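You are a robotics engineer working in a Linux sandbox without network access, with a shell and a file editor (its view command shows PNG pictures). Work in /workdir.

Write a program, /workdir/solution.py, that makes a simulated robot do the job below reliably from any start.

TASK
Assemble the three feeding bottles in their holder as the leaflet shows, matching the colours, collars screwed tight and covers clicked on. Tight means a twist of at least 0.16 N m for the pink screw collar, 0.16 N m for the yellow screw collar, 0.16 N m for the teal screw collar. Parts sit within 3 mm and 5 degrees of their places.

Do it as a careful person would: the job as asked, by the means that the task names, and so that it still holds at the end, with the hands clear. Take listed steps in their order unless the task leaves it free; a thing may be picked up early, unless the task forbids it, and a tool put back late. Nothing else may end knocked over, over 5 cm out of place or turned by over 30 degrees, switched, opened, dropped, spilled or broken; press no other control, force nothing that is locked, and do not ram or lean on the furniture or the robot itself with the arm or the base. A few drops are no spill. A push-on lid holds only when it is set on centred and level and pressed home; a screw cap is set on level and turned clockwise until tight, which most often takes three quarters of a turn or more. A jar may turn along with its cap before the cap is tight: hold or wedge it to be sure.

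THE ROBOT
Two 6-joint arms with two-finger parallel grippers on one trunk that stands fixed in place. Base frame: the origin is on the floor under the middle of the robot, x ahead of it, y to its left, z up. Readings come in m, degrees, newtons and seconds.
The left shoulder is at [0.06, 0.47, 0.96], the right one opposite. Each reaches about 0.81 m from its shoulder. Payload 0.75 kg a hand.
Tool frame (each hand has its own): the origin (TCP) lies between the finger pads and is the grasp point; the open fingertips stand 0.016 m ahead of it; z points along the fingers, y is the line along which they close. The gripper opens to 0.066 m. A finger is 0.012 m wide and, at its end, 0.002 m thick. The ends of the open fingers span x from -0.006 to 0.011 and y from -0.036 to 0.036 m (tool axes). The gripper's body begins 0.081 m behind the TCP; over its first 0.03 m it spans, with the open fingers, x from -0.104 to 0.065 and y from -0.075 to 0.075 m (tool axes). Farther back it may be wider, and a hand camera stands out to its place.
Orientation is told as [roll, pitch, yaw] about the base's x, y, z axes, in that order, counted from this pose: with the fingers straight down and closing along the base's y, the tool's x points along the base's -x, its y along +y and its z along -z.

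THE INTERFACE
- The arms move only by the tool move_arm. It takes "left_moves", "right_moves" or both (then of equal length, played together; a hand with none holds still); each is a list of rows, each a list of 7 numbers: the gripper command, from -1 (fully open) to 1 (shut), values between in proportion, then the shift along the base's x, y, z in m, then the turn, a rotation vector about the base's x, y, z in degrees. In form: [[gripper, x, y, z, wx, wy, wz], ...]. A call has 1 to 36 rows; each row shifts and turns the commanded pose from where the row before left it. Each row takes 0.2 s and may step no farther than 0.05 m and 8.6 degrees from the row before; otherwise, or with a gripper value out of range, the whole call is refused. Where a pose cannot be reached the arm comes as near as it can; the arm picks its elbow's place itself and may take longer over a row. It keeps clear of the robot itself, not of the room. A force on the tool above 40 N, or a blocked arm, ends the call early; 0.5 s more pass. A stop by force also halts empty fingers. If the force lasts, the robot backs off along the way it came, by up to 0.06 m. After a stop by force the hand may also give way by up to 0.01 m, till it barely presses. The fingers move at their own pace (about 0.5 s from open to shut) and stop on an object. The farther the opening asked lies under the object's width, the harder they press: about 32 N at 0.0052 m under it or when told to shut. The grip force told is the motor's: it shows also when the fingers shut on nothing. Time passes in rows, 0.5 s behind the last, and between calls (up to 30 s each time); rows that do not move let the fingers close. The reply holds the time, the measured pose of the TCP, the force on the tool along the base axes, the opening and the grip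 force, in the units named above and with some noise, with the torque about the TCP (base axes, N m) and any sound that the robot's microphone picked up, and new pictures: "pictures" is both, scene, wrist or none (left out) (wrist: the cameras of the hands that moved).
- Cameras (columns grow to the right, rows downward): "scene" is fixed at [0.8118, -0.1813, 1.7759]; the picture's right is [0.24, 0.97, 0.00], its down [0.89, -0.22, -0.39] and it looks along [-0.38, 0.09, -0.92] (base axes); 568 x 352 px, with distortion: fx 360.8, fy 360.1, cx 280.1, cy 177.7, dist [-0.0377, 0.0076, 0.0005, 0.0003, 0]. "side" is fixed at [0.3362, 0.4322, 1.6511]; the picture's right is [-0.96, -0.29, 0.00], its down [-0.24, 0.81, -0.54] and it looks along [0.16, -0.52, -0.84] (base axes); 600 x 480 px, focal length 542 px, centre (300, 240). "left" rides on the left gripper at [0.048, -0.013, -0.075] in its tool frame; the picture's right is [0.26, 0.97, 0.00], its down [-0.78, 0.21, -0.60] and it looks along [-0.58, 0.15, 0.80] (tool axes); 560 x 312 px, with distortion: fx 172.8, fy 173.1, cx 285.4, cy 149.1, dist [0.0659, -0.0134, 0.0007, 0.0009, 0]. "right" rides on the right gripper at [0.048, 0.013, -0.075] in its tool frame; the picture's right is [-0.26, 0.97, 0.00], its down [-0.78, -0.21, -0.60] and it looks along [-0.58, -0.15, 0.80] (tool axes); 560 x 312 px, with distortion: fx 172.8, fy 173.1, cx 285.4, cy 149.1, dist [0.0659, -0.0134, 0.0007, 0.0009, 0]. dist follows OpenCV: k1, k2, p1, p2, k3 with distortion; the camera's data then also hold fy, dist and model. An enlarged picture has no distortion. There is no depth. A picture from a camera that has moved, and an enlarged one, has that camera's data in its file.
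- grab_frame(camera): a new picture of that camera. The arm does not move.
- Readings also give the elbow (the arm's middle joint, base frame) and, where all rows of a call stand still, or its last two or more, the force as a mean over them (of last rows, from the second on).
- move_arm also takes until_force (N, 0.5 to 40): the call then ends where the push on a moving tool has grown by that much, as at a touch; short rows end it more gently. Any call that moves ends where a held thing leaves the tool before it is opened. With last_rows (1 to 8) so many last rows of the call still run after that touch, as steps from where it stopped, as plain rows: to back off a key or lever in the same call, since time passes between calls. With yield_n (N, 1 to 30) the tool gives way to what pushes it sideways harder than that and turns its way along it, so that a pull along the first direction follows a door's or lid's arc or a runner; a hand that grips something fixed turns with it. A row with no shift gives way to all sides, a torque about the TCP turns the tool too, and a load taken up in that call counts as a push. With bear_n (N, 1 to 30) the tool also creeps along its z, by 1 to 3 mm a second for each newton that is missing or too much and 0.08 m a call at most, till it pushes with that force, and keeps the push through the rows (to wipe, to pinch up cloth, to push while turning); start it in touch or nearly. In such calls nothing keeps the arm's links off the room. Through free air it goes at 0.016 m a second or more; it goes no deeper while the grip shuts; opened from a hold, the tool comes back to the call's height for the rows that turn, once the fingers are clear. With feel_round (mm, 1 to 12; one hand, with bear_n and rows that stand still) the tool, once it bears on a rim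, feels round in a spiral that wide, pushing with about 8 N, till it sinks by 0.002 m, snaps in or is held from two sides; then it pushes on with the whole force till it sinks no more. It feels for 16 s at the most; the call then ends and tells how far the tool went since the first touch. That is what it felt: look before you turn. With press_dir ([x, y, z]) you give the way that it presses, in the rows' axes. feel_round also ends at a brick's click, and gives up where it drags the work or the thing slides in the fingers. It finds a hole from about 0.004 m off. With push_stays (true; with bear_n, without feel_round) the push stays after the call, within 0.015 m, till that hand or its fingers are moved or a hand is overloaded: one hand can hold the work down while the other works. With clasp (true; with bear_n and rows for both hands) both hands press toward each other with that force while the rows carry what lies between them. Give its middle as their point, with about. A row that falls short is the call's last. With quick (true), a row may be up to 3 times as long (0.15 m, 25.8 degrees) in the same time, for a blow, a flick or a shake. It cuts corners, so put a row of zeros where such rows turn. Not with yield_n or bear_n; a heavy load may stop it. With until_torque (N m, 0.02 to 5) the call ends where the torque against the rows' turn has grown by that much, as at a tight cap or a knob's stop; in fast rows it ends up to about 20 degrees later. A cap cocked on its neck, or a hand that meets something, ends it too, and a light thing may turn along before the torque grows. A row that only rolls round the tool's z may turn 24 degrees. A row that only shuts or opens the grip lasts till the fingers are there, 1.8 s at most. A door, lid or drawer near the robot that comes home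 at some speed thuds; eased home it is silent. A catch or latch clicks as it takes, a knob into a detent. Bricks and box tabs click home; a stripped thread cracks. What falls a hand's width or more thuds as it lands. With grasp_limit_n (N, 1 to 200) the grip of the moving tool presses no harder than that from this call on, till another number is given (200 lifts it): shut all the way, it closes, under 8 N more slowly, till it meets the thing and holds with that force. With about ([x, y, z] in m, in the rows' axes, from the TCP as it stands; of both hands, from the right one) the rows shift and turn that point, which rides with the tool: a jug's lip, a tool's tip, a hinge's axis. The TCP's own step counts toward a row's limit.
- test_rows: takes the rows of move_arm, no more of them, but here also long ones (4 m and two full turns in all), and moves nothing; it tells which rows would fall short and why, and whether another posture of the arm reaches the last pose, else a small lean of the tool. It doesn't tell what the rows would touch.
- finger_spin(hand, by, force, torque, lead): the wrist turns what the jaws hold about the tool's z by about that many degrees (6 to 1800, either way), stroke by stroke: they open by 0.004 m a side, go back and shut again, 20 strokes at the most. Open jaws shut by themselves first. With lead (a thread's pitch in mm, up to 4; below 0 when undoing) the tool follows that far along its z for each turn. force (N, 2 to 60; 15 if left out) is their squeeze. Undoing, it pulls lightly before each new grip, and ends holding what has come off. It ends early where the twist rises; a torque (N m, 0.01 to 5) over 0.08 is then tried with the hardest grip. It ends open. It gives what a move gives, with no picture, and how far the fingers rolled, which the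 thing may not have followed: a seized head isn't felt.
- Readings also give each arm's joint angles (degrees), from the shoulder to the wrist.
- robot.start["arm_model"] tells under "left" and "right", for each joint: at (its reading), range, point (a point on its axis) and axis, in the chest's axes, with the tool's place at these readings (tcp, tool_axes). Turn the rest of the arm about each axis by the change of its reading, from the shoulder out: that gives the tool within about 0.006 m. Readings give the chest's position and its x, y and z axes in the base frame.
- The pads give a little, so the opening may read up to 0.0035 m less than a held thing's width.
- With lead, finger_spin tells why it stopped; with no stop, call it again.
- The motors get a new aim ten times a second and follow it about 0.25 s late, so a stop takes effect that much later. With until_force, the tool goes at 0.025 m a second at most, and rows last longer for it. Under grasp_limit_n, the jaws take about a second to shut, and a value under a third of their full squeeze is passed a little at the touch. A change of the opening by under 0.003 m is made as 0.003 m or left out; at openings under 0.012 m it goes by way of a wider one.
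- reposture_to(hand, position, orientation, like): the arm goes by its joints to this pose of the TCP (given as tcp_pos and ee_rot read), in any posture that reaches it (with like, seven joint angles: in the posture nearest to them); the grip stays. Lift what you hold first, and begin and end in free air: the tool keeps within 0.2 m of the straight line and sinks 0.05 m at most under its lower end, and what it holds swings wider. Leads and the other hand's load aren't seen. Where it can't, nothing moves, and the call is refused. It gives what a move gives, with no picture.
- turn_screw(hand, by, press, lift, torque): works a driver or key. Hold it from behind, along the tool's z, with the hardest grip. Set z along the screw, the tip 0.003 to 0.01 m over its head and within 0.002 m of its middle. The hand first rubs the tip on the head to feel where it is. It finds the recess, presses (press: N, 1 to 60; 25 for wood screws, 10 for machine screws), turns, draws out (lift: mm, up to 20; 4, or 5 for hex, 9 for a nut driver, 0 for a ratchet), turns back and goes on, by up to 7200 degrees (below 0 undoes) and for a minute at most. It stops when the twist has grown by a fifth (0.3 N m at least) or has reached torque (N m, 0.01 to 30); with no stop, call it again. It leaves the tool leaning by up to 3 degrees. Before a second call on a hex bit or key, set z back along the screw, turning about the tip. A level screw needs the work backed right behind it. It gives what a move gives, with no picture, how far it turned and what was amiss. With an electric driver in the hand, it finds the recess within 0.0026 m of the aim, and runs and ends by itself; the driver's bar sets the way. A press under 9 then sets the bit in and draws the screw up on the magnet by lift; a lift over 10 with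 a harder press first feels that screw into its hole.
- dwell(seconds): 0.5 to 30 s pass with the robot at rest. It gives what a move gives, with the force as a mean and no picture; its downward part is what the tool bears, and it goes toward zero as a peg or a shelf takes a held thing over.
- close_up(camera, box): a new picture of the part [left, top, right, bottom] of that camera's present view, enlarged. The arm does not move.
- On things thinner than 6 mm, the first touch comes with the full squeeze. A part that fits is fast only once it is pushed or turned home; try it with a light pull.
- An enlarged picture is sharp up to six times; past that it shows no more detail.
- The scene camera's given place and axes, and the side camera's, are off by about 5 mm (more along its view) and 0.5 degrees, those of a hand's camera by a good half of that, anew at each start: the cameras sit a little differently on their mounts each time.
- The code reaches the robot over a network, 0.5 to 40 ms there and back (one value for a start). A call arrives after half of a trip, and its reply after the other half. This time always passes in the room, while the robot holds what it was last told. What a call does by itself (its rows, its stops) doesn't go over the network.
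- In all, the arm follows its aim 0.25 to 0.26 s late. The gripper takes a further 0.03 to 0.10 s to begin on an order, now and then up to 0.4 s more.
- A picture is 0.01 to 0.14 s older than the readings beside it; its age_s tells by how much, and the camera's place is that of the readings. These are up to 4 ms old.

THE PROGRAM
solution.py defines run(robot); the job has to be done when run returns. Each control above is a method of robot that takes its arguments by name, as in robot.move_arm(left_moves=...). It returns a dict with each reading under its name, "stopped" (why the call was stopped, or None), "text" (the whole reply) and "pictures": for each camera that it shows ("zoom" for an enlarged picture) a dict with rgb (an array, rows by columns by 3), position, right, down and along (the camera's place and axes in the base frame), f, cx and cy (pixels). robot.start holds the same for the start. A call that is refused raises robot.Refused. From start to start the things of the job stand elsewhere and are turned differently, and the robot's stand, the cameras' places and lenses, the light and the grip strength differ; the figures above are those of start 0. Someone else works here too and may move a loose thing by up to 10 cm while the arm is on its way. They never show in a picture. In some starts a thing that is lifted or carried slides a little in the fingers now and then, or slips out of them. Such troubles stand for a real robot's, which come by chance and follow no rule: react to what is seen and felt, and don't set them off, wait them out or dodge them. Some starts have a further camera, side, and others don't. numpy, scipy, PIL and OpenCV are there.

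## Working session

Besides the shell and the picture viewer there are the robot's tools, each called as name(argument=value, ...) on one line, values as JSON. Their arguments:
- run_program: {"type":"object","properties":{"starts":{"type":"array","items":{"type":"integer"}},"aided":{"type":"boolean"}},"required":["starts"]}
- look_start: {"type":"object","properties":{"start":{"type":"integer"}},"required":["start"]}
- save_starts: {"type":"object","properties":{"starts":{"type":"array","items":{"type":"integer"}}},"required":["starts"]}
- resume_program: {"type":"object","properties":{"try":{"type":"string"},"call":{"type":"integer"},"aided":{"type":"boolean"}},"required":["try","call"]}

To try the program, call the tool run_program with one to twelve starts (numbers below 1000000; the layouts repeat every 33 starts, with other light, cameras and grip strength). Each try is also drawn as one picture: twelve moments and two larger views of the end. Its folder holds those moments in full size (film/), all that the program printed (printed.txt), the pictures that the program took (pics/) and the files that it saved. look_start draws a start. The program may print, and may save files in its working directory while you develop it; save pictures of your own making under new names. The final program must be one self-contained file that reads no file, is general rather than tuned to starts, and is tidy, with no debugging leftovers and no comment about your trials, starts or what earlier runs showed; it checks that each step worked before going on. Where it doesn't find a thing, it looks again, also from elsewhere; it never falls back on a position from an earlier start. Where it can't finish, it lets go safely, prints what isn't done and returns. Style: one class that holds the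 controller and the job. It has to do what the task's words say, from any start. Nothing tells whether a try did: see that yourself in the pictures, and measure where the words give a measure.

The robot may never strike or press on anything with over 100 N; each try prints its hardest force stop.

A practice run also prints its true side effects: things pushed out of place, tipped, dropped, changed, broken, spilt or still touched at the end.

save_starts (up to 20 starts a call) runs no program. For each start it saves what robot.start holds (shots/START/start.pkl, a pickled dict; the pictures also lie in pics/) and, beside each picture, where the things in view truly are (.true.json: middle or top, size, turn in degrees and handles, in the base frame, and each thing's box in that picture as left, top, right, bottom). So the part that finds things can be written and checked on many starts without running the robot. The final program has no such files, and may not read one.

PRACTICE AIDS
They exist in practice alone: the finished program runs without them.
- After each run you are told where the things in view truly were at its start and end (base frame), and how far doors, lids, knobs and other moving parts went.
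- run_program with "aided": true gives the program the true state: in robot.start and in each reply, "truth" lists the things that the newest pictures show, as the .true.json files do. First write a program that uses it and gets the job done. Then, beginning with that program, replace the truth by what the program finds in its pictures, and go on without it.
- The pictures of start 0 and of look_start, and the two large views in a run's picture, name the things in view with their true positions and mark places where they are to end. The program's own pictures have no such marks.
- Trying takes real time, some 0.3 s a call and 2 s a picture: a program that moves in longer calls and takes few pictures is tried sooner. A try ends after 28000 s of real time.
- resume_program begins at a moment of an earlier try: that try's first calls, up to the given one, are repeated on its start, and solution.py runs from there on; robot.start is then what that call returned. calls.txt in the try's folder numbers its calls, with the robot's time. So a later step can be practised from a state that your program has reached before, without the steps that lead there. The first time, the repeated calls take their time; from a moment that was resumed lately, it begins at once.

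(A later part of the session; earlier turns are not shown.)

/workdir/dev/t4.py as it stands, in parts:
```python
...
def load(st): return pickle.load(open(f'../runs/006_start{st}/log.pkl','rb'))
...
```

```bash
cd /workdir && cat dev/src/50_hand.py dev/src/60_job.py
```

```text
# ---------------------------------------------------------------- the gripper and its grasps

FULL_GAP = 0.066
# Sections of a finger (mm, tool frame): z, x from and to, and y from and to beyond half the gap.
FINGER = np.array([(-70, -20, 22, 3, 25), (-35, -22, 27, 2, 25), (0, -11, 13, 0, 9), (16, -6, 6.5, 0, 2.5)])
# Boxes (mm, tool frame) round the rail, the two camera housings and the wrist.
HAND_BOXES = (((-28, -76, -112), (33, 76, -74)), ((-106, -24, -130), (-56, 24, -76)), ((38, -26, -97), (66, 26, -72)),
              ((-56, -26, -180), (26, 26, -112)), ((-36, -36, -235), (36, 36, -180)))
# Where each kind of part is taken (mm): height on its axis, how far ahead of the TCP that lies, its width there.
GRIPS = {"bottle": ((72, 3, 50), (55, 3, 50), (72, 9, 50)), "tube": ((77.5, 9, 36.2),), "teat": ((11, 9, 30.2),),
         "collar": ((12, 9, 47.2),), "cover": ((22, 4, 45.4), (22, 9, 45.4))}
# For each kind (mm): its place above the bottle's foot, and how far over that place it clears what is there,
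# is lined up for the last time, and is let go.
SEATS = {"bottle": (0, 40, 31, 0), "tube": (29.8, 90, 22, 10), "teat": (108.6, 24, 13, 1),
         "collar": (94.4, 70, 26, 5), "cover": (111.4, 54, 12, 3)}


def hand_points(gap):
    """Points on the gripper's outside (tool frame), each with the room it needs and how much its room counts."""
    fingers = []
    for z in (16, 11, 5, -2, -10, -18, -26, -35, -46, -58, -70):
        x0, x1, y0, y1 = (np.interp(z, FINGER[:, 0], FINGER[:, k]) for k in range(1, 5))
        fingers += [(x, side * (y + gap / MM / 2), z) for x in np.linspace(x0, x1, 3 if z > -15 else 5)
                    for y in (y0, y1) for side in (1, -1)]
    body = []
    for low, high in HAND_BOXES:
        grid = np.stack(np.meshgrid(*(np.linspace(a, b, int((b - a) / 17) + 2) for a, b in zip(low, high))), -1)
        body.append(grid[((grid == low) | (grid == high)).any(-1)])
    points = np.vstack([fingers, *body]) * MM
    behind = 0.016 - points[:, 2]
    return np.c_[points, np.interp(behind, (0, 0.08), (MM, 4 * MM)), np.interp(behind, (0.01, 0.04), (4, 1))]


def grasps(kind):
    """Tool poses in the part's frame, but for a turn about its axis, with their slant from its top and side."""
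    rows = [(height * MM, ahead * MM, slant * DEG, roll) for height, ahead, _ in GRIPS[kind]
            for slant in range(0, 181, 5) for roll in (0, np.pi)]
    height, ahead, slant, roll = np.array(rows).T
    poses = tool_pose(UP * height[:, None], 0, slant, roll) @ frame(-UP * ahead[:, None])
    return poses, slant, roll == 0


def strain(q):
    """How awkward postures are: about 1 for each joint near a limit or a singularity, infinite beyond."""
    waist, shoulder, elbow, twist, pitch, roll = np.moveaxis(q / DEG, -1, 0)
    near = np.stack([(52 - elbow) / 14, (elbow - 128) / 20, (38 - pitch) / 14, (pitch - 90) / 20, (shoulder - 52) / 14,
                     (np.abs(waist) - 90) / 20, (np.abs(twist) - 90) / 45, (np.abs(roll) - 100) / 45])
    cost = (np.maximum(near, 0) ** 2).sum(0) + 0.15 * ((twist / 90) ** 2 + (roll / 90) ** 2)
    return np.where((near < 1.15).all(0), cost, np.inf)


def backed_off(T, distance):
    """Tool poses drawn back half along the fingers and half upward."""
    return frame(unit(UP - T[..., :3, 2]) * distance) @ T


# ---------------------------------------------------------------- the controller and the job

class BottleJob:
    """Finds the parts, calibrates both arms with their cameras, and assembles the bottles step by step."""

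    TABLE_HEIGHT_GUESS = 0.75
    PARKED = np.array([45, -35, 128, 0, 80, 0]) * DEG
    CARRY_GRIP = 14
    TURNS = turn(2, np.arange(0, 360, 7.5) * DEG)

    def __init__(self, robot):
        self.robot, self.reading = robot, robot.start
        self.arms = [self.make_arm(hand) for hand in HANDS]
        self.fixed_cameras = [Record(name=name, lens=lens_of(picture), T=picture_pose(picture), gain=None)
                              for name, picture in robot.start["pictures"].items() if name not in HANDS]
        self.board = self.leaflet = None
        self.loose = []
        self.stacks = {colour: [] for colour in COLOURS}

    def make_arm(self, hand):
        model = self.robot.start["arm_model"][hand]
        shoulder = np.add(self.robot.start["chest position"], model["point"][1])
        picture = self.robot.start["pictures"][hand]
        arm = Record(name=hand, side=np.sign(shoulder[1]), shoulder=shoulder, lens=lens_of(picture), gain=np.ones(3),
                     errors=np.zeros(15), sightings=[], gap=FULL_GAP, held=None, grasp=None)
        arm.mount = inverse(self.read_pose(arm)) @ picture_pose(picture)
        arm.aim = self.joints(arm)
        return arm

    def note(self, *words):
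        pass

    # ---- where the arms are

    def read_pose(self, arm):
        turned = Rotation.from_euler("xyz", self.reading[arm.name + "_ee_rot"], degrees=True).as_matrix()
        return frame(self.reading[arm.name + "_tcp_pos"], turned @ np.diag([-1.0, 1, -1]))

    def joints(self, arm):
        return solve_joints(frame(-arm.shoulder) @ self.read_pose(arm))

    def tool(self, arm, q=None, errors=None):
        """The tool's true pose for joint readings q (default: the present ones)."""
        errors = arm.errors if errors is None else errors
        return frame(arm.shoulder + errors[6:9]) @ forward((self.joints(arm) if q is None else q) + errors[:6])

    def joints_for(self, arm, T):
        return solve_joints(frame(-arm.shoulder - arm.errors[6:9]) @ T) - arm.errors[:6]

    def camera_mount(self, arm, errors=None):
        errors = arm.errors if errors is None else errors
        return arm.mount @ frame(errors[9:12], rotation(errors[12:]))

    def finger_gap(self, arm):
        return self.reading[arm.name + "_finger_gap"]

    # ---- motion

    def follow(self, arm, path, **options):
        """Lead the joints along a path, commanding each beyond its friction. Returns why it stopped, or None."""
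        last = self.joints(arm)
        lead = np.clip(arm.aim - last, -dead_band(last), dead_band(last))
        aim, rows = forward(last + lead), []
        grip = float(np.clip(1 - 2 * arm.gap / FULL_GAP, -1, 1))
        for q in path:
            lead = np.clip(lead + 10 * (q - last), -dead_band(q), dead_band(q))
            last, arm.aim = q, q + lead
            step = difference(forward(arm.aim), aim)
            count = int(max(norm(step[:3]) / 0.049, norm(step[3:]) / (8.5 * DEG))) + 1
            rows += [[grip, *(step[:3] / count).tolist(), *(step[3:] / count / DEG).tolist()]] * count
            aim = forward(arm.aim)
        for first in range(0, len(rows), 36):
            self.reading = self.robot.move_arm(**{arm.name + "_moves": rows[first:first + 36]}, **options)
            if self.reading["stopped"]:
                arm.aim = self.joints(arm)
                self.note("stopped:", self.reading["stopped"])
                return self.reading["stopped"]
        return None

    def move_joints(self, arm, corners, pace=1.0):
        """Go through joint-space corners, easing in and out."""
        corners = [self.joints(arm), *corners]
        path = np.vstack([np.linspace(a, b, 25) for a, b in zip(corners, corners[1:])])
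        poses = forward(path)
        steps = np.array([difference(a, b) for a, b in zip(poses[1:], poses)])
        cost = np.max([norm(steps[:, :3]) / 0.042, norm(steps[:, 3:]) / (7.5 * DEG),
                       np.abs(np.diff(path, axis=0)).max(1) / (9 * DEG)], 0) / pace
        rows = np.r_[0, np.cumsum(cost + 1e-6)]
        speeds = np.r_[0.4, 0.75, np.ones(max(int(rows[-1] - 1.5), 0)), 0.7, 0.4, 0.15]
        marks = np.cumsum(speeds) / speeds.sum() * rows[-1]
        return self.follow(arm, np.array([np.interp(marks, rows, joint) for joint in path.T]).T)

    def move_line(self, arm, T, step=0.012, **options):
        start = self.tool(arm)
        way = difference(T, start)
        count = int(max(norm(way[:3]) / step, norm(way[3:]) / (4 * DEG))) + 1
        path = self.joints_for(arm, np.array([displaced(start, way * k / count) for k in range(1, count + 1)]))
        if np.isnan(path).any():
            raise RuntimeError("a pose is out of reach")
        return self.follow(arm, path, **options)

    def settle(self, arm, T, sideways=0.8 * MM, upright=2 * MM, tries=4):
        """Correct until the tool is within these distances of T."""
        for _ in range(tries):
            error = difference(self.tool(arm), T)
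            if norm(error[:2]) < sideways and abs(error[2]) < upright and norm(error[3:]) < 1.2 * DEG:
                break
            self.move_line(arm, T)

    def set_gap(self, arm, gap, **options):
        arm.gap = gap
        self.reading = self.robot.move_arm(**{arm.name + "_moves": [[1 - 2 * gap / FULL_GAP] + [0.0] * 6]}, **options)

    def travel(self, arm, goal):
        """Go to a posture by the lowest way that keeps clear of everything."""
        for other in self.arms:
            if other is not arm:
                self.park(other)
        self.go_clear(arm, goal)

    def park(self, arm):
        goal = self.PARKED * [arm.side, 1, 1, 1, 1, 1]
        if np.abs(self.joints(arm) - goal).max() > 6 * DEG:
            self.go_clear(arm, goal)

    def go_clear(self, arm, goal):
        start = self.joints(arm)
        routes = [[goal]] if self.board is None else [
            [self.raised(arm, start, up), self.raised(arm, goal, down), goal]
            for up, down in ((0, 0), (0.04, 0.04), (0.09, 0.03), (0.03, 0.09), (0.09, 0.09), (0.15, 0.08),
                             (0.08, 0.15), (0.16, 0.16), (0.24, 0.24))]
        best = (-np.inf, routes[0])
        for route in routes if self.board is not None else ():
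            corners = [start, *route]
            path = np.vstack([np.linspace(a, b, int(np.abs(b - a).max() / (1.5 * DEG)) + 2)
                              for a, b in zip(corners, corners[1:])])
            poses = self.tool(arm, path)
            room = self.clearance(poses, self.moving_points(arm), cap=0.04)
            away = [norm(poses[:, :3, 3] - poses[end, :3, 3]) for end in (0, -1)]
            wanted = np.min([np.full(len(room), 0.025), room[0] - 2 * MM + 0.2 * away[0],
                             room[-1] - 2 * MM + 0.2 * away[1]], 0)
            best = max(best, ((room - wanted).min(), route), key=lambda option: option[0])
            if best[0] >= 0:
                break
        if self.move_joints(arm, best[1], 0.8 if arm.held else 1.0):
            raise RuntimeError("the arm was stopped on its way")

    def raised(self, arm, q, height):
        """The posture with the tool that much higher, drawn toward the shoulder if need be."""
        T = frame(UP * height) @ self.tool(arm, q)
        inward = unit((arm.shoulder - T[:3, 3] + HAND_LENGTH * T[:3, 2]) * [1, 1, 0])
        options = self.joints_for(arm, frame(inward * np.arange(0, 0.2, 0.01)[:, None]) @ T)
        usable = np.flatnonzero(options[:, 2] >= min(q[2], 50 * DEG) - DEG)
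        if height == 0 or not len(usable):
            return q
        higher = options[usable[0]]
        if higher[4] < 22 * DEG or np.abs(higher - q)[3:].max() > 45 * DEG:
            higher[3:] = q[3:]
        return higher

    # ---- keeping clear

    def ring_pose(self, colour):
        return self.board @ RING_PLACES[colour]

    def bodies(self, without=()):
        """Shape and pose of every ring and every part that no hand holds."""
        parts = self.loose + [part for stack in self.stacks.values() for part in stack]
        return ([(SHAPES["ring", colour], self.ring_pose(colour)) for colour in COLOURS]
                + [(part.shape, part.T) for part in parts if not any(part is other for other in without)])

    def moving_points(self, arm):
        if not arm.held:
            return hand_points(max(arm.gap, 0))
        load = apply(inverse(arm.grasp), arm.held.shape.skin[::2])
        return np.vstack([hand_points(self.finger_gap(arm)), np.c_[load, np.tile([0, 1], (len(load), 1))]])

    def clearance(self, poses, points, bodies=None, cap=0.02):
        """For each pose, the least room that the points (with their needs and weights) have to spare."""
        world = (points[:, :3] @ np.swapaxes(poses[:, :3, :3], 1, 2) + poses[:, None, :3, 3]).reshape(-1, 3)
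        local = apply(inverse(self.board), world)
        room = local[:, 2] + BOARD_THICKNESS
        low = np.flatnonzero(local[:, 2] < 2 * RACK[1][2] + cap + 0.005)
        for box in (BOARD, JIG, RACK):
            room[low] = np.minimum(room[low], box_distance(local[low], *box))
        if self.leaflet is not None:
            far = np.flatnonzero(local[:, 0] > 0.1)
            sheet = apply(inverse(self.leaflet @ turn(1, -LEAFLET_SLOPE)), world[far])
            half = np.array([*LEAFLET_SIZE, 0.1]) / 2
            room[far] = np.minimum(room[far], box_distance(sheet, half * [1, 0, -1], half) - 0.004)
        near = np.flatnonzero(world[:, 0] < 0.25)
        for arm in self.arms:
            for middle, half in ((arm.shoulder, (0.11, 0.11, 0.05)), (arm.shoulder * [1, 0, 0.5], (0.12, 0.62, 0.37))):
                room[near] = np.minimum(room[near], box_distance(world[near], middle, half))
        low = np.flatnonzero(local[:, 2] < 0.17 + cap)
        x, y = world[low, 0].copy(), world[low, 1].copy()
        for shape, T in self.bodies() if bodies is None else bodies:
            middle = apply(T, shape.middle)
            span = shape.radius + shape.height / 2 * np.abs(T[:2, 2]) + cap + 0.005
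            near = low[(np.abs(x - middle[0]) < span[0]) & (np.abs(y - middle[1]) < span[1])]
            room[near] = np.minimum(room[near], shape_distance(shape, apply(inverse(T), world[near])))
        return np.minimum(((room.reshape(len(poses), -1) - points[:, 3]) * points[:, 4]).min(1), cap)

    # ---- cameras

    def enlarged(self, camera, box):
        box = np.clip(box, 0, np.tile(camera.lens.size, 2))
        return self.robot.close_up(camera=camera.name, box=box.round(1).tolist())["pictures"]["zoom"]

    def whole_picture(self, camera):
        return self.robot.grab_frame(camera=camera.name)["pictures"][camera.name]

    def hand_view(self, arm, points=None, margin=0.012):
        """A view from the hand's camera, enlarged round the points if any are given. It carries the tool's pose."""
        if points is None:
            picture = self.whole_picture(arm)
        else:
            camera = Record(**vars(arm.lens), T=self.tool(arm) @ self.camera_mount(arm))
            pixels = np.clip(project(camera, points), 0, camera.size)
            border = margin * camera.f[0] / max(np.median(depth(camera, points)), 0.05) + 4
            half = camera.size / 2 * np.clip(((np.ptp(pixels, axis=0) + 2 * border) / camera.size).max(), 0.22, 1)
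            middle = np.clip((pixels.min(0) + pixels.max(0)) / 2, half, camera.size - half)
            picture = self.enlarged(arm, np.r_[middle - half, middle + half])
        q = solve_joints(frame(-arm.shoulder) @ picture_pose(picture) @ inverse(arm.mount))
        view = make_view(picture, arm.gain, self.tool(arm, q) @ self.camera_mount(arm))
        view.q, view.tool, view.picture = q, self.tool(arm, q), picture
        return view

    def register(self, view, spread, reaches):
        """Correct a view's camera pose on the board's edges. Returns the fit."""
        fit = align([view], board_edges, self.board, apply(inverse(self.board), view.T[:3, 3]), spread, reaches)
        fit.camera = self.board @ inverse(fit.T) @ view.T
        return fit

    def find_board(self):
        """Take the board as the measure of all things, and place the fixed cameras by it."""
        views = []
        for camera in self.fixed_cameras:
            picture = self.whole_picture(camera)
            view = make_view(picture, 1, camera.T)
            guess = rough_board(view, self.TABLE_HEIGHT_GUESS) if self.board is None else self.board
            colour = mat_colour(view, guess)
            if colour is None:
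                continue
            view = make_view(picture, MAT_RGB / colour, camera.T)
            fit = align([view], board_edges, guess, np.zeros(3), [0.02, 0.02, 0.03, 0.012, 0.012, 0.05],
                        [10, 7, 5, 3, 2, 2])
            self.note("board", camera.name, fit.support, fit.count)
            if fit.support > 0.35:
                if self.board is None:
                    self.board = frame(fit.T[:3, 3]) @ turn(2, np.arctan2(fit.T[1, 0], fit.T[0, 0]))
                view.T = camera.T = self.board @ inverse(fit.T) @ camera.T
                camera.gain = MAT_RGB / colour
                views.append(view)
        self.fixed_cameras = [camera for camera in self.fixed_cameras if camera.gain is not None]
        if not views:
            raise RuntimeError("the work board is not to be seen")
        self.leaflet = find_leaflet(views, self.board)

    def overview(self, camera):
        """The table round the board in one sharp view, joined from enlarged pictures."""
        lens = Record(**vars(camera.lens), T=camera.T)
        area = apply(self.board, np.moveaxis(np.mgrid[-0.21:0.38:0.02, -0.6:0.61:0.02, -0.01:0.12:0.11], 0, -1))
        pixels = project(lens, area.reshape(-1, 3))
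        pixels = pixels[in_view(lens, pixels)]
        zoom = np.clip(900 * norm(camera.T[:3, 3] - self.board[:3, 3]) / lens.f[0], 1.5, 3.5)
        tile = lens.size / zoom
        low, high = pixels.min(0), np.maximum(pixels.max(0) - tile, pixels.min(0))
        pictures = []
        for corner in np.stack(np.meshgrid(*(np.linspace(a, b, int(np.ceil((b - a) / (0.94 * size))) + 1)
                                             for a, b, size in zip(low, high, tile))), -1).reshape(-1, 2):
            if ((pixels > corner + 6) & (pixels < corner + tile - 6)).all(1).any():
                pictures.append(self.enlarged(camera, np.r_[corner, corner + tile]))
        view = make_view(stitch(pictures), camera.gain, camera.T)
        view.T = camera.T = self.register(view, [0.004] * 3 + [0.004] * 3, [5, 3, 2, 2]).camera
        hide_surroundings(view, self.board, self.leaflet)
        return view

    def still_wanted(self):
        return [(kind, None if kind in ("tube", "teat") else colour)
                for colour in COLOURS for kind in STEPS[len(self.stacks[colour]):]]

    def survey(self):
        """With both arms out of the way, find all the parts that are not yet in the holder."""
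        for arm in self.arms:
            self.park(arm)
        views = [self.overview(camera) for camera in self.fixed_cameras]
        for view in views:
            for stack in self.stacks.values():
                for part in stack:
                    hide(view, apply(part.T, part.shape.skin))
        self.loose = find_parts(views, self.still_wanted(), self.board)
        return views

    # ---- calibration

    def calibrate(self, arm):
        """Learn where the arm truly is from how its camera sees the board in several postures."""
        colours = []
        for x, y, z, tilt, swing, roll in ((-0.1, 0.2, 0.24, 0, 0, 0), (-0.12, 0.08, 0.21, 10, -30, -50),
                                           (-0.12, 0.1, 0.2, 35, -25, -130), (-0.15, 0.05, 0.2, 25, 0, 0),
                                           (-0.1, 0.1, 0.2, 35, 20, 40), (-0.1, 0.22, 0.22, 20, 35, 70),
                                           (-0.05, 0.15, 0.21, 45, 15, 140)):
            place = apply(self.board, np.array([x, arm.side * y, z]))
            outward = (place - arm.shoulder) * [1, 1, 0]
            T = tool_pose(place, np.arctan2(outward[1], outward[0]) + arm.side * swing * DEG, tilt * DEG,
                          arm.side * roll * DEG)
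            options = self.joints_for(arm, frame(-outward * np.arange(0, 0.4, 0.02)[:, None]) @ T)
            usable = np.flatnonzero(options[:, 2] > 45 * DEG)
            if not len(usable):
                continue
            self.travel(arm, options[usable[0]])
            view = self.hand_view(arm)
            colour = mat_colour(make_view(view.picture, 1, view.T), self.board)
            if colour is not None:
                colours.append(colour)
                arm.gain = MAT_RGB / np.median(colours, 0)
                self.add_sighting(arm, view)
        if len(arm.sightings) < 4:
            raise RuntimeError(f"the {arm.name} hand's camera does not make out the board")

    def add_sighting(self, arm, seen):
        """Add a view of the board to the arm's calibration."""
        fits = []
        for nod, pan in ((0, 0), (0.05, 0), (-0.05, 0), (0, 0.05), (0, -0.05))[:1 if len(arm.sightings) > 3 else 5]:
            view = make_view(seen.picture, arm.gain, seen.T @ turn(0, nod) @ turn(1, pan))
            fits.append(self.register(view, [0.02] * 3 + [0.06] * 3, [20, 14, 10, 6, 4, 3, 2, 2]))
        fit = max(fits, key=lambda fit: fit.count)
        self.note("sighting", arm.name, fit.count, fit.support, difference(fit.camera, seen.T) / np.repeat([MM, DEG], 3))
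        if fit.count < 100 or fit.support < 0.4:
            return
        covariance = np.linalg.inv(fit.information) + np.diag(np.repeat([0.8 * MM, 0.15 * DEG], 3) ** 2)
        arm.sightings.append((seen.q, fit.camera, np.linalg.inv(np.linalg.cholesky(covariance))))
        spread = np.r_[np.array([1.5, 1.5, 1.5, 3, 3, 3]) * DEG, [0.015] * 3, [0.003] * 3, [0.35 * DEG] * 3]

        def misfit(scaled):
            errors = scaled * spread
            mount = self.camera_mount(arm, errors)
            return np.concatenate([scaled] + [weight @ difference(self.tool(arm, q, errors) @ mount, camera)
                                              for q, camera, weight in arm.sightings])

        arm.errors = least_squares(misfit, arm.errors / spread, loss="soft_l1", f_scale=2).x * spread
```

```bash
cd /workdir && cat dev/src/70_plan.py dev/build.py dev/u5.py dev/u3.py; cat solution.py | head -50
```

```text
    # ---- choosing grasps

    def rate(self, arm, T, holds, gap, bodies=None, lifts=(0,), turns=None):
        """Cost of each grasp (columns) at each turn about the axis (rows) of a part at pose T, and the tool poses.

        The tool must also reach the poses lifts higher. Without bodies, only the ground is kept clear of.
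        """
        poses = (T @ (self.TURNS if turns is None else turns))[:, None] @ holds
        cost = np.where(poses[..., 2, 2] < 0.05, 0.0, np.inf)
        if abs(T[2, 2]) < 0.8:
            cost += (poses[..., 2, 1] / 0.3) ** 2
        cost[np.abs(poses[..., 2, 1]) > 0.55] = np.inf
        for lift in lifts:
            usable = np.isfinite(cost)
            cost[usable] += strain(self.joints_for(arm, frame(UP * lift) @ poses[usable])) / len(lifts)
        points = hand_points(gap)
        usable = np.isfinite(cost)
        ground = self.board[2, 3] + ground_height(apply(inverse(self.board), T[:3, 3]), (BOARD,))
        lowest = (poses[usable][:, 2] @ np.c_[points[:, :3], np.ones(len(points))].T).min(1)
        cost[usable] += np.where(lowest > ground - (0 if bodies is None else BOARD_THICKNESS), 0, np.inf)
        usable = np.isfinite(cost)
        if bodies is not None and usable.any():
            chunks = np.array_split(poses[usable], usable.sum() // 150 + 1)
            room = np.concatenate([np.minimum(self.clearance(chunk, points, bodies, 0.012),
                                              self.clearance(backed_off(chunk, 0.025), points, bodies, 0.012))
                                   for chunk in chunks])
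            cost[usable] += np.where(room > 0, 2 * (1 - room / 0.012) ** 2, np.inf)
        return cost, poses

    def seat_pose(self, kind, colour):
        return self.ring_pose(colour) @ frame(UP * SEATS[kind][0] * MM)

    def open_gap(self, kind, margin):
        return min(GRIPS[kind][0][2] * MM + 2 * margin, FULL_GAP)

    def rate_seat(self, arm, kind, colour, holds, extra=()):
        _, clear, _, drop = np.array(SEATS[kind]) * MM
        return self.rate(arm, frame(UP * drop) @ self.seat_pose(kind, colour), holds, self.open_gap(kind, 0.005),
                         self.bodies() + list(extra), (0, clear - drop))

    def seat_costs(self, arm, kind, colour, extra=()):
        """For each grasp, the cost of setting the part into its place with it."""
        holds, slant, camera_under = grasps(kind)
        cost = np.full(len(holds), np.inf)
        usable = camera_under & (slant > 17 * DEG) & (slant < 82 * DEG)
        cost[usable] = self.rate_seat(arm, kind, colour, holds[usable], extra)[0].min(0)
        return cost + ((slant - 35 * DEG) / (45 * DEG)) ** 2

    def pick_costs(self, arm, part, T, usable, careful=True):
        """For each of the usable grasps, the cost of taking the part from pose T with it, and the tool's pose."""
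        holds = grasps(part.kind)[0]
        cost, poses = np.full(len(holds), np.inf), np.zeros_like(holds)
        if usable.any():
            bodies = self.bodies([part]) + [(part.shape, T)] if careful else None
            costs, options = self.rate(arm, T, holds[usable], self.open_gap(part.kind, 0.008), bodies, (0, 0.03))
            cost[usable], poses[usable] = costs.min(0), options[costs.argmin(0), np.arange(usable.sum())]
        return cost, poses

    def free_spots(self, part):
        """Places on the mat, between the arms, with room round them."""
        spots = apply(self.board, np.moveaxis(np.mgrid[-0.125:0.0:0.02, -0.3:0.31:0.02, 0:1], 0, -1).reshape(-1, 3))
        room = box_distance(apply(inverse(self.board), spots), *JIG) + 0.01
        for shape, T in self.bodies([part]):
            room = np.minimum(room, norm((spots[:, None] - apply(T, shape.skin[::5]))[..., :2]).min(1))
        chosen = []
        for index in np.argsort(np.abs(spots[:, 1]) * 0.1 - np.minimum(room, 0.075)):
            if room[index] > part.shape.radius + 0.012 and all(norm(spots[index] - spot) > 0.055 for spot in chosen):
                chosen.append(spots[index])
        return chosen[:7]

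    def stances(self, part, lying):
        """Ways to set a part down on the mat: its pose at rest, its pose as it is let go, and a cost."""
        kind, shape, result = part.kind, part.shape, []
        lie = next(tilt for tilt, _, _ in RESTS[kind] if tilt > 60)
        for spot in self.free_spots(part):
            if lying:
                for heading in np.arange(0, 360, 20) * DEG:
                    T = resting_pose(shape, spot, heading, [lie], self.board)
                    T = frame((spot - apply(T, shape.middle)) * [1, 1, 0]) @ T
                    result.append((T, T, 1.0))
            elif kind != "tube":
                T = frame(spot)
                result.append((T, T, 0.0))
                for lean in {"teat": (15, 30), "collar": (15, 30), "cover": (12,)}.get(kind, ()):
                    result += [(T, resting_pose(shape, spot, heading, [lean], self.board), lean / 12)
                               for heading in np.arange(0, 360, 45) * DEG]
        return result

    def rate_stance(self, arm, part, T, holds, careful):
        """Costs and tool poses for setting the part down at pose T."""
        bodies = self.bodies([part]) if careful else None
        cost, poses = self.rate(arm, T, holds, self.open_gap(part.kind, 0.005), bodies, (0, 0.03))
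        if careful:
            skin = apply(T, part.shape.skin[::3])
            local = apply(inverse(self.board), skin)
            room = min([shape_distance(shape, apply(inverse(pose), skin)).min() for shape, pose in bodies]
                       + [box_distance(local, *JIG).min(), -box_distance(local * [1, 1, 0], 0, BOARD[1] + UP).max() + 0.008])
            cost += np.inf if room < 0.008 else 0
        return cost, poses

    def best_stance(self, part, offers, finishes):
        """The best way to set the part down so that some arm can then take it to its place.

        offers: (arm, grasps, their costs so far); finishes: (arm, cost of seating with each grasp).
        Returns (cost, arm, index of the grasp, tool pose at letting go, pose at rest), or None.
        """
        def onward(T, careful):
            key = (T.tobytes(), careful)
            if key not in known:
                known[key] = min((self.pick_costs(arm, part, T, np.isfinite(cost), careful)[0] + cost).min()
                                 for arm, cost in finishes)
            return known[key]

        def judge(stance, arm, holds, before, careful):
            rest, release, cost = stance
            cost += min(onward(rest, careful), 30)
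            costs, poses = self.rate_stance(arm, part, release, holds, careful)
            best = np.unravel_index(np.argmin(costs + before), costs.shape)
            return cost + (costs + before)[best], arm, best[1], poses[best], rest

        known, best = {}, None
        for lying in (False, True):
            rough = [(judge(stance, *offer, False)[0], stance, offer)
                     for stance in self.stances(part, lying) for offer in offers]
            for cost, stance, offer in sorted(rough, key=lambda option: option[0])[:14]:
                if cost < (best[0] if best else np.inf):
                    option = judge(stance, *offer, True)
                    if option[0] < (best[0] if best else np.inf):
                        best = option
            if best and best[0] < 8:
                break
        return best

    def plan_pick(self, part, colour, arms=None, direct_only=False):
        """How to take a part that is meant for a ring: arm, tool pose, cost, and whether it can go there directly."""
        holds = grasps(part.kind)[0]
        finishes = [(arm, self.seat_costs(arm, part.kind, colour)) for arm in self.arms]
        plans = []
        for arm, finish in finishes:
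            if arms is None or any(arm is other for other in arms):
                cost, poses = self.pick_costs(arm, part, part.T, np.isfinite(finish))
                best = np.argmin(cost + finish)
                plans.append(Record(arm=arm, pose=poses[best], cost=(cost + finish)[best], direct=True))
        if min(plan.cost for plan in plans) > 4.5 and not direct_only:
            offers, pick_poses = [], {}
            for plan in plans:
                cost, poses = self.pick_costs(plan.arm, part, part.T, np.ones(len(holds), bool))
                usable = cost < min(cost.min() + 4, np.inf)
                if usable.any():
                    offers.append((plan.arm, holds[usable], cost[usable]))
                    pick_poses[plan.arm.name] = poses[usable]
            stance = self.best_stance(part, offers, finishes) if offers else None
            if stance:
                cost, arm, index = stance[:3]
                plans.append(Record(arm=arm, pose=pick_poses[arm.name][index], cost=cost + 3, direct=False,
                                    rest=stance[4]))
        best = min(plans, key=lambda plan: plan.cost)
        return best if np.isfinite(best.cost) else None
import glob
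s=''.join(open(f).read() for f in sorted(glob.glob('/workdir/dev/src/*.py')))
open('/workdir/dev/job.py','w').write(s)
from job import *
import pickle,time,sys
np.set_printoptions(precision=1,suppress=True,linewidth=200)
L=pickle.load(open('v/layouts.pkl','rb'))
def mk(i):
    j=BottleJob(Record(start=pickle.load(open(f'../shots/{i}/start.pkl','rb')))); j.board,j.leaflet,parts=L[i]
    j.loose=[Record(kind=k[0],colour=k[1],shape=SHAPES[k],T=T) for k,T in parts]; return j
if __name__=='__main__':
  for i in map(int,sys.argv[1:]):
    j=mk(i); t0=time.time(); o=f'{i} B{j.board[0,3]:.3f},{j.board[1,3]:.3f}:'
    for kind in STEPS:
        o+=f'\n  {kind}:'
        for c in (COLOURS[::-1] if kind in('bottle','tube') else COLOURS):
            P=[p for p in j.loose if p.kind==kind and p.colour in(None,c)]; p=P[0]; T0=p.T; o+=f' | t{np.degrees(np.arccos(p.T[2,2])):.0f}'
            for n in range(3):
                pl=j.plan_pick(p,c)
                if pl is None: o+=f' FAIL{p.T[:2,3]*100}'; break
                o+=f" {pl.arm.name[0]}{np.degrees(angle_between(pl.pose[:3,2],-p.T[:3,2])):.0f}/{pl.cost:.1f}"
                if pl.direct: break
                p.T=pl.rest; o+='>'+('U' if p.T[2,2]>.9 else 'L')
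            j.loose=[x for x in j.loose if x is not p]; p.T=j.seat_pose(kind,c); j.stacks[c].append(p)
    print(o,' (%.0f s)'%(time.time()-t0),flush=True)
from job import *
import pickle,time,sys
from montage import montage
np.set_printoptions(precision=3,suppress=True,linewidth=160)
def key(n):
    w=n.split(); return (w[-1],None if w[-1] in('tube','teat') else w[0])
def trueB(T):
    b=[t for t in T if t['name'].startswith('bottle')][0]
    return frame([b['centre'][0]-(0 if 'board' in b['name'] else .025),b['centre'][1],.752])
WANT=[(k,None if k in('tube','teat') else c) for k in STEPS for c in COLOURS]
def outline(view,finds,scale=1):
    im=cv2.resize(np.clip(view.rgb[:,:,::-1]*(.5+.5*view.seen[...,None]),0,255).astype(np.uint8),None,fx=scale,fy=scale)
    for f in finds:
        E=shape_edges(f.shape,apply(inverse(f.T),view.T[:3,3]),.003)
        for uv in project(view,apply(f.T,E[:,:3])): cv2.circle(im,tuple(np.int32(((uv+.5)*scale-.5)*16).tolist()),10,(0,0,255),-1,cv2.LINE_AA,4)
    return im
def report(finds,truth,B,Bt,full=False):
    o=''; used=[]
    for t in truth:
        if t['name'].startswith('bottle'): continue
        F=[(norm(apply(Bt@inverse(B)@f.T,f.shape.middle)-t['centre']),f) for f in finds if (f.kind,f.colour)==key(t['name'])]
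        if not F: o+=f"\n   MISSING {t['name']} t{t['tilt']}"; continue
        d,f=min(F,key=lambda x:x[0]); ti=np.degrees(np.arccos(f.T[2,2]))
        if full or d>.005 or abs(ti-t['tilt'])>8 or f.quality<.3: o+=f"\n   {t['name']} t{t['tilt']} err {d*1e3:.1f} tilt {ti:.0f} share {f.share:.2f} sup {f.support:.2f}"
    return o
if __name__=='__main__':
  ims=[]
  for st in (33,36,46,62,63,43):
    log,shots,start=pickle.load(open(f'../runs/006_start{st}/log.pkl','rb')); Bt=trueB(start['truth']); t0=time.time(); V=[]; F=[]; B=None
    for cam in ('scene','side'):
        S=[s for s in shots if s['cam']==cam]; p=S[0]['pic']; v=make_view(p,1,picture_pose(p))
        B0=rough_board(v,.75) if B is None else B; g=MAT_RGB/mat_colour(v,B0); v=make_view(p,g,v.T)
        fit=align([v],board_edges,B0,np.zeros(3),[.02,.02,.03,.012,.012,.05],[10,7,5,3,2,2])
        if B is None: B=frame(fit.T[:3,3])@turn(2,np.arctan2(fit.T[1,0],fit.T[0,0]))
        v.T=B@inverse(fit.T)@v.T; F.append(v)
        if cam=='scene':
            v=make_view(stitch([s['pic'] for s in S if s['tag']=='tile']),g,v.T); fit=align([v],board_edges,B,np.zeros(3),[.005]*3+[.006]*3,[5,3,2,2]); v.T=B@inverse(fit.T)@v.T
            V.append(v)
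    Lf=find_leaflet(F,B); t1=time.time()
    for v in V: hide_surroundings(v,B,Lf)
    finds=find_parts(V,WANT,B)
    print(st,difference(B,Bt),'%.1f %.1f'%(t1-t0,time.time()-t1),report(finds,start['truth'],B,Bt,False))
    ims.append(outline(V[0],finds))
  montage(ims[:4],2,'v/m1.png',.8)
import sys, pickle
exec(open('/workdir/dev/src/10_geometry.py').read())
np.set_printoptions(precision=2,suppress=True,linewidth=200)
class S:
    def __init__(s,robot):
        s.robot=robot; s.r=robot.start; s.sh={'left':np.array([.06,.47,.96]),'right':np.array([.06,-.47,.96])}; s.lag={h:np.zeros(6) for h in HANDS}; s.log=[]
    def T(s,h): return frame(np.array(s.r[h+'_tcp_pos'])-s.sh[h],Rotation.from_euler('xyz',s.r[h+'_ee_rot'],degrees=True).as_matrix()@np.diag([-1.,1,-1]))
    def q(s,h): return solve_joints(s.T(h))
    def follow(s,h,path,centre=None,tag='',**kw):
        prev=s.q(h); lag=s.lag[h]; aim=forward(prev+lag); rows=[]; q0=prev; l0=lag
        for k,q in enumerate(path):
            w=dead_band(q); lag=np.clip(lag+10*(q-prev),-w,w); prev=q
            if centre is not None: lag=np.where(centre,0,lag)
            T=forward(q+lag); d=difference(T,aim); n=int(max(norm(d[:3])/.049,norm(d[3:])/(8.5*DEG)))+1; aim=T
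            rows+=[[-1.,*(d[:3]/n).tolist(),*(d[3:]/n/DEG).tolist()]]*n
        s.lag[h]=lag
        for i in range(0,len(rows),36): s.r=s.robot.move_arm(**{h+'_moves':rows[i:i+36]},**kw)
        s.log.append((h,tag,q0,l0,path[-1],lag,s.q(h),s.r['time_s']))
    def joint(s,h,q,**kw):
        q0=s.q(h); P=forward(np.linspace(q0,q,20)); L=sum(max(norm(d[:3])/.035,norm(d[3:])/(6.5*DEG)) for d in map(difference,P[1:],P[:-1])); n=int(L)+1
        s.follow(h,np.linspace(q0,q,n+1)[1:],**kw)
    def line(s,h,T,step=.01,**kw):
        T0=s.T(h); d=difference(T,T0); n=int(max(norm(d[:3])/step,norm(d[3:])/(5*DEG)))+1
        s.follow(h,[solve_joints(displaced(T0,d*k/n)) for k in range(1,n+1)],**kw)
    def err(s,h,T): d=difference(s.T(h),T); return np.r_[d[:3]*1e3,d[3:]/DEG]
def run(robot):
    s=S(robot); h='right'
    s.joint('left',np.radians([45,-35,128,0,80,0]))
    D,t,phi=.66,45,15; az=45*DEG; T=tool_pose([D*np.cos(az),D*np.sin(az),-.0],az+phi*DEG,t*DEG)
    s.joint(h,solve_joints(frame(UP*.04-.03*T[:3,2])@T)); s.line(h,T); out=[]
    def go(tag,rows,**kw):
        s.r=robot.move_arm(right_moves=rows,**kw); out.append((tag,s.r['time_s'],s.err(h,T),s.q(h)/DEG,s.r['right_ft_force'],s.r['right_moment'],s.r['right_joint angles']))
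    Z=[-1,0,0,0,0,0,0]
    for k in range(8): go('zero',[Z])
    for k in range(3): s.r=robot.dwell(seconds=3); out.append(('dwell',s.r['time_s'],s.err(h,T),s.q(h)/DEG,s.r['right_ft_force'],s.r['right_moment'],s.r['right_joint angles']))
    for tag,d,n in (('rad+',[.7,.7,0],14),('rad-',[-.7,-.7,0],14),('tan+',[-.35,.35,0],14),('tan-',[.35,-.35,0],14),('dn',[0,0,-1],14)):
        for k in range(n): go(tag,[[-1,*[x*1e-3 for x in d],0,0,0]])
        for k in range(2): go('zero',[Z]*4)
    pickle.dump(out,open('log.pkl','wb'))
```

View /workdir/start0/pics/000_scene.png

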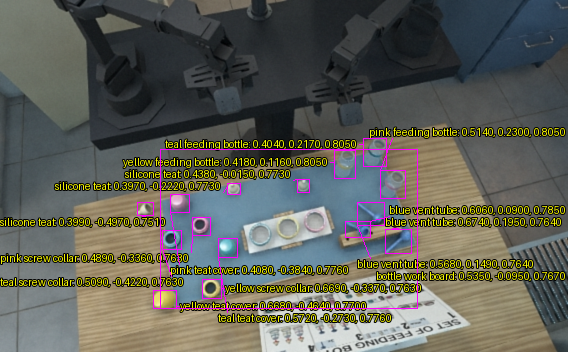

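```bash
cd /workdir && df -h . | tail -1 && ls runs/008*/ runs/006_start33 | head -30 && head -12 runs/006_start33/calls.txt | cut -c1-200 && ls runs/006_start33/pics | head -5 && cat dev/montage.py && python - <<'E'
import pickle
s=pickle.load(open('shots/16/start.pkl','rb')); print(list(s.keys()))
log,shots,start=pickle.load(open('runs/006_start33/log.pkl','rb'))
print([(x['cam'],x['tag']) for x in shots][-22:])
print(start['truth'][:2])
E
```

```text
/dev/vda        252G  2.4G   79G   3% /
runs/006_start33:
calls.txt
film
film.png
log.pkl
pics
printed.txt
solution.py

runs/008_start49/:
calls.txt
film
film.png
log.pkl
pics
printed.txt
solution.py
1 4.0 s move_arm
2 7.1 s move_arm
3 7.1 s grab_frame
4 7.1 s close_up
5 7.1 s close_up
6 7.1 s close_up
7 7.1 s close_up
8 7.1 s close_up
9 7.1 s close_up
10 7.1 s close_up
11 7.1 s close_up
12 7.2 s close_up
000_left.json
000_left.png
000_right.json
000_right.png
000_scene.json
import sys, cv2, numpy as np
def montage(ims, cols, out, scale=1.0, labels=None):
    ims=[cv2.imread(i) if isinstance(i,str) else i for i in ims]
    ims=[cv2.resize(i,None,fx=scale,fy=scale,interpolation=cv2.INTER_CUBIC if scale>1 else cv2.INTER_AREA) for i in ims]
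    h=max(i.shape[0] for i in ims); w=max(i.shape[1] for i in ims)
    rows=(len(ims)+cols-1)//cols
    M=np.zeros((rows*h,cols*w,3),np.uint8)
    for k,i in enumerate(ims):
        r,c=divmod(k,cols); M[r*h:r*h+i.shape[0],c*w:c*w+i.shape[1]]=i
        if labels: cv2.putText(M,str(labels[k]),(c*w+3,r*h+14),0,0.5,(0,255,255),1)
    cv2.imwrite(out,M)
['stopped', 'text', 'time_s', 'left_tcp_pos', 'left_ee_rot', 'left_ft_force', 'left_moment', 'left_finger_gap', 'left_gripper_force', 'left_joint angles', 'left_elbow', 'right_tcp_pos', 'right_ee_rot', 'right_ft_force', 'right_moment', 'right_finger_gap', 'right_gripper_force', 'right_joint angles', 'right_elbow', 'chest position', 'chest axes', 'pictures', 'arm_model']
[('left', 'cal'), ('left', 'cal'), ('left', 'calzoom'), ('left', 'finger'), ('left', 'finger'), ('left', 'finger'), ('left', 'finger'), ('scene', 'grip'), ('scene', 'grip'), ('right', 'cal'), ('right', 'cal'), ('right', 'cal'), ('right', 'cal'), ('right', 'cal'), ('right', 'cal'), ('right', 'cal'), ('right', 'cal'), ('right', 'calzoom'), ('right', 'finger'), ('right', 'finger'), ('right', 'finger'), ('right', 'finger')]
[{'name': 'pink feeding bottle', 'centre': [0.514, 0.23, 0.805], 'size': [0.05, 0.05, 0.106], 'yaw': -21.0, 'tilt': 0, 'foot_top_z': [0.752, 0.858]}, {'name': 'blue vent tube', 'centre': [0.674, 0.195, 0.764], 'size': [0.037, 0.037, 0.087], 'yaw': -158.0, 'tilt': 79, 'foot_top_z': [0.734, 0.794]}]
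```

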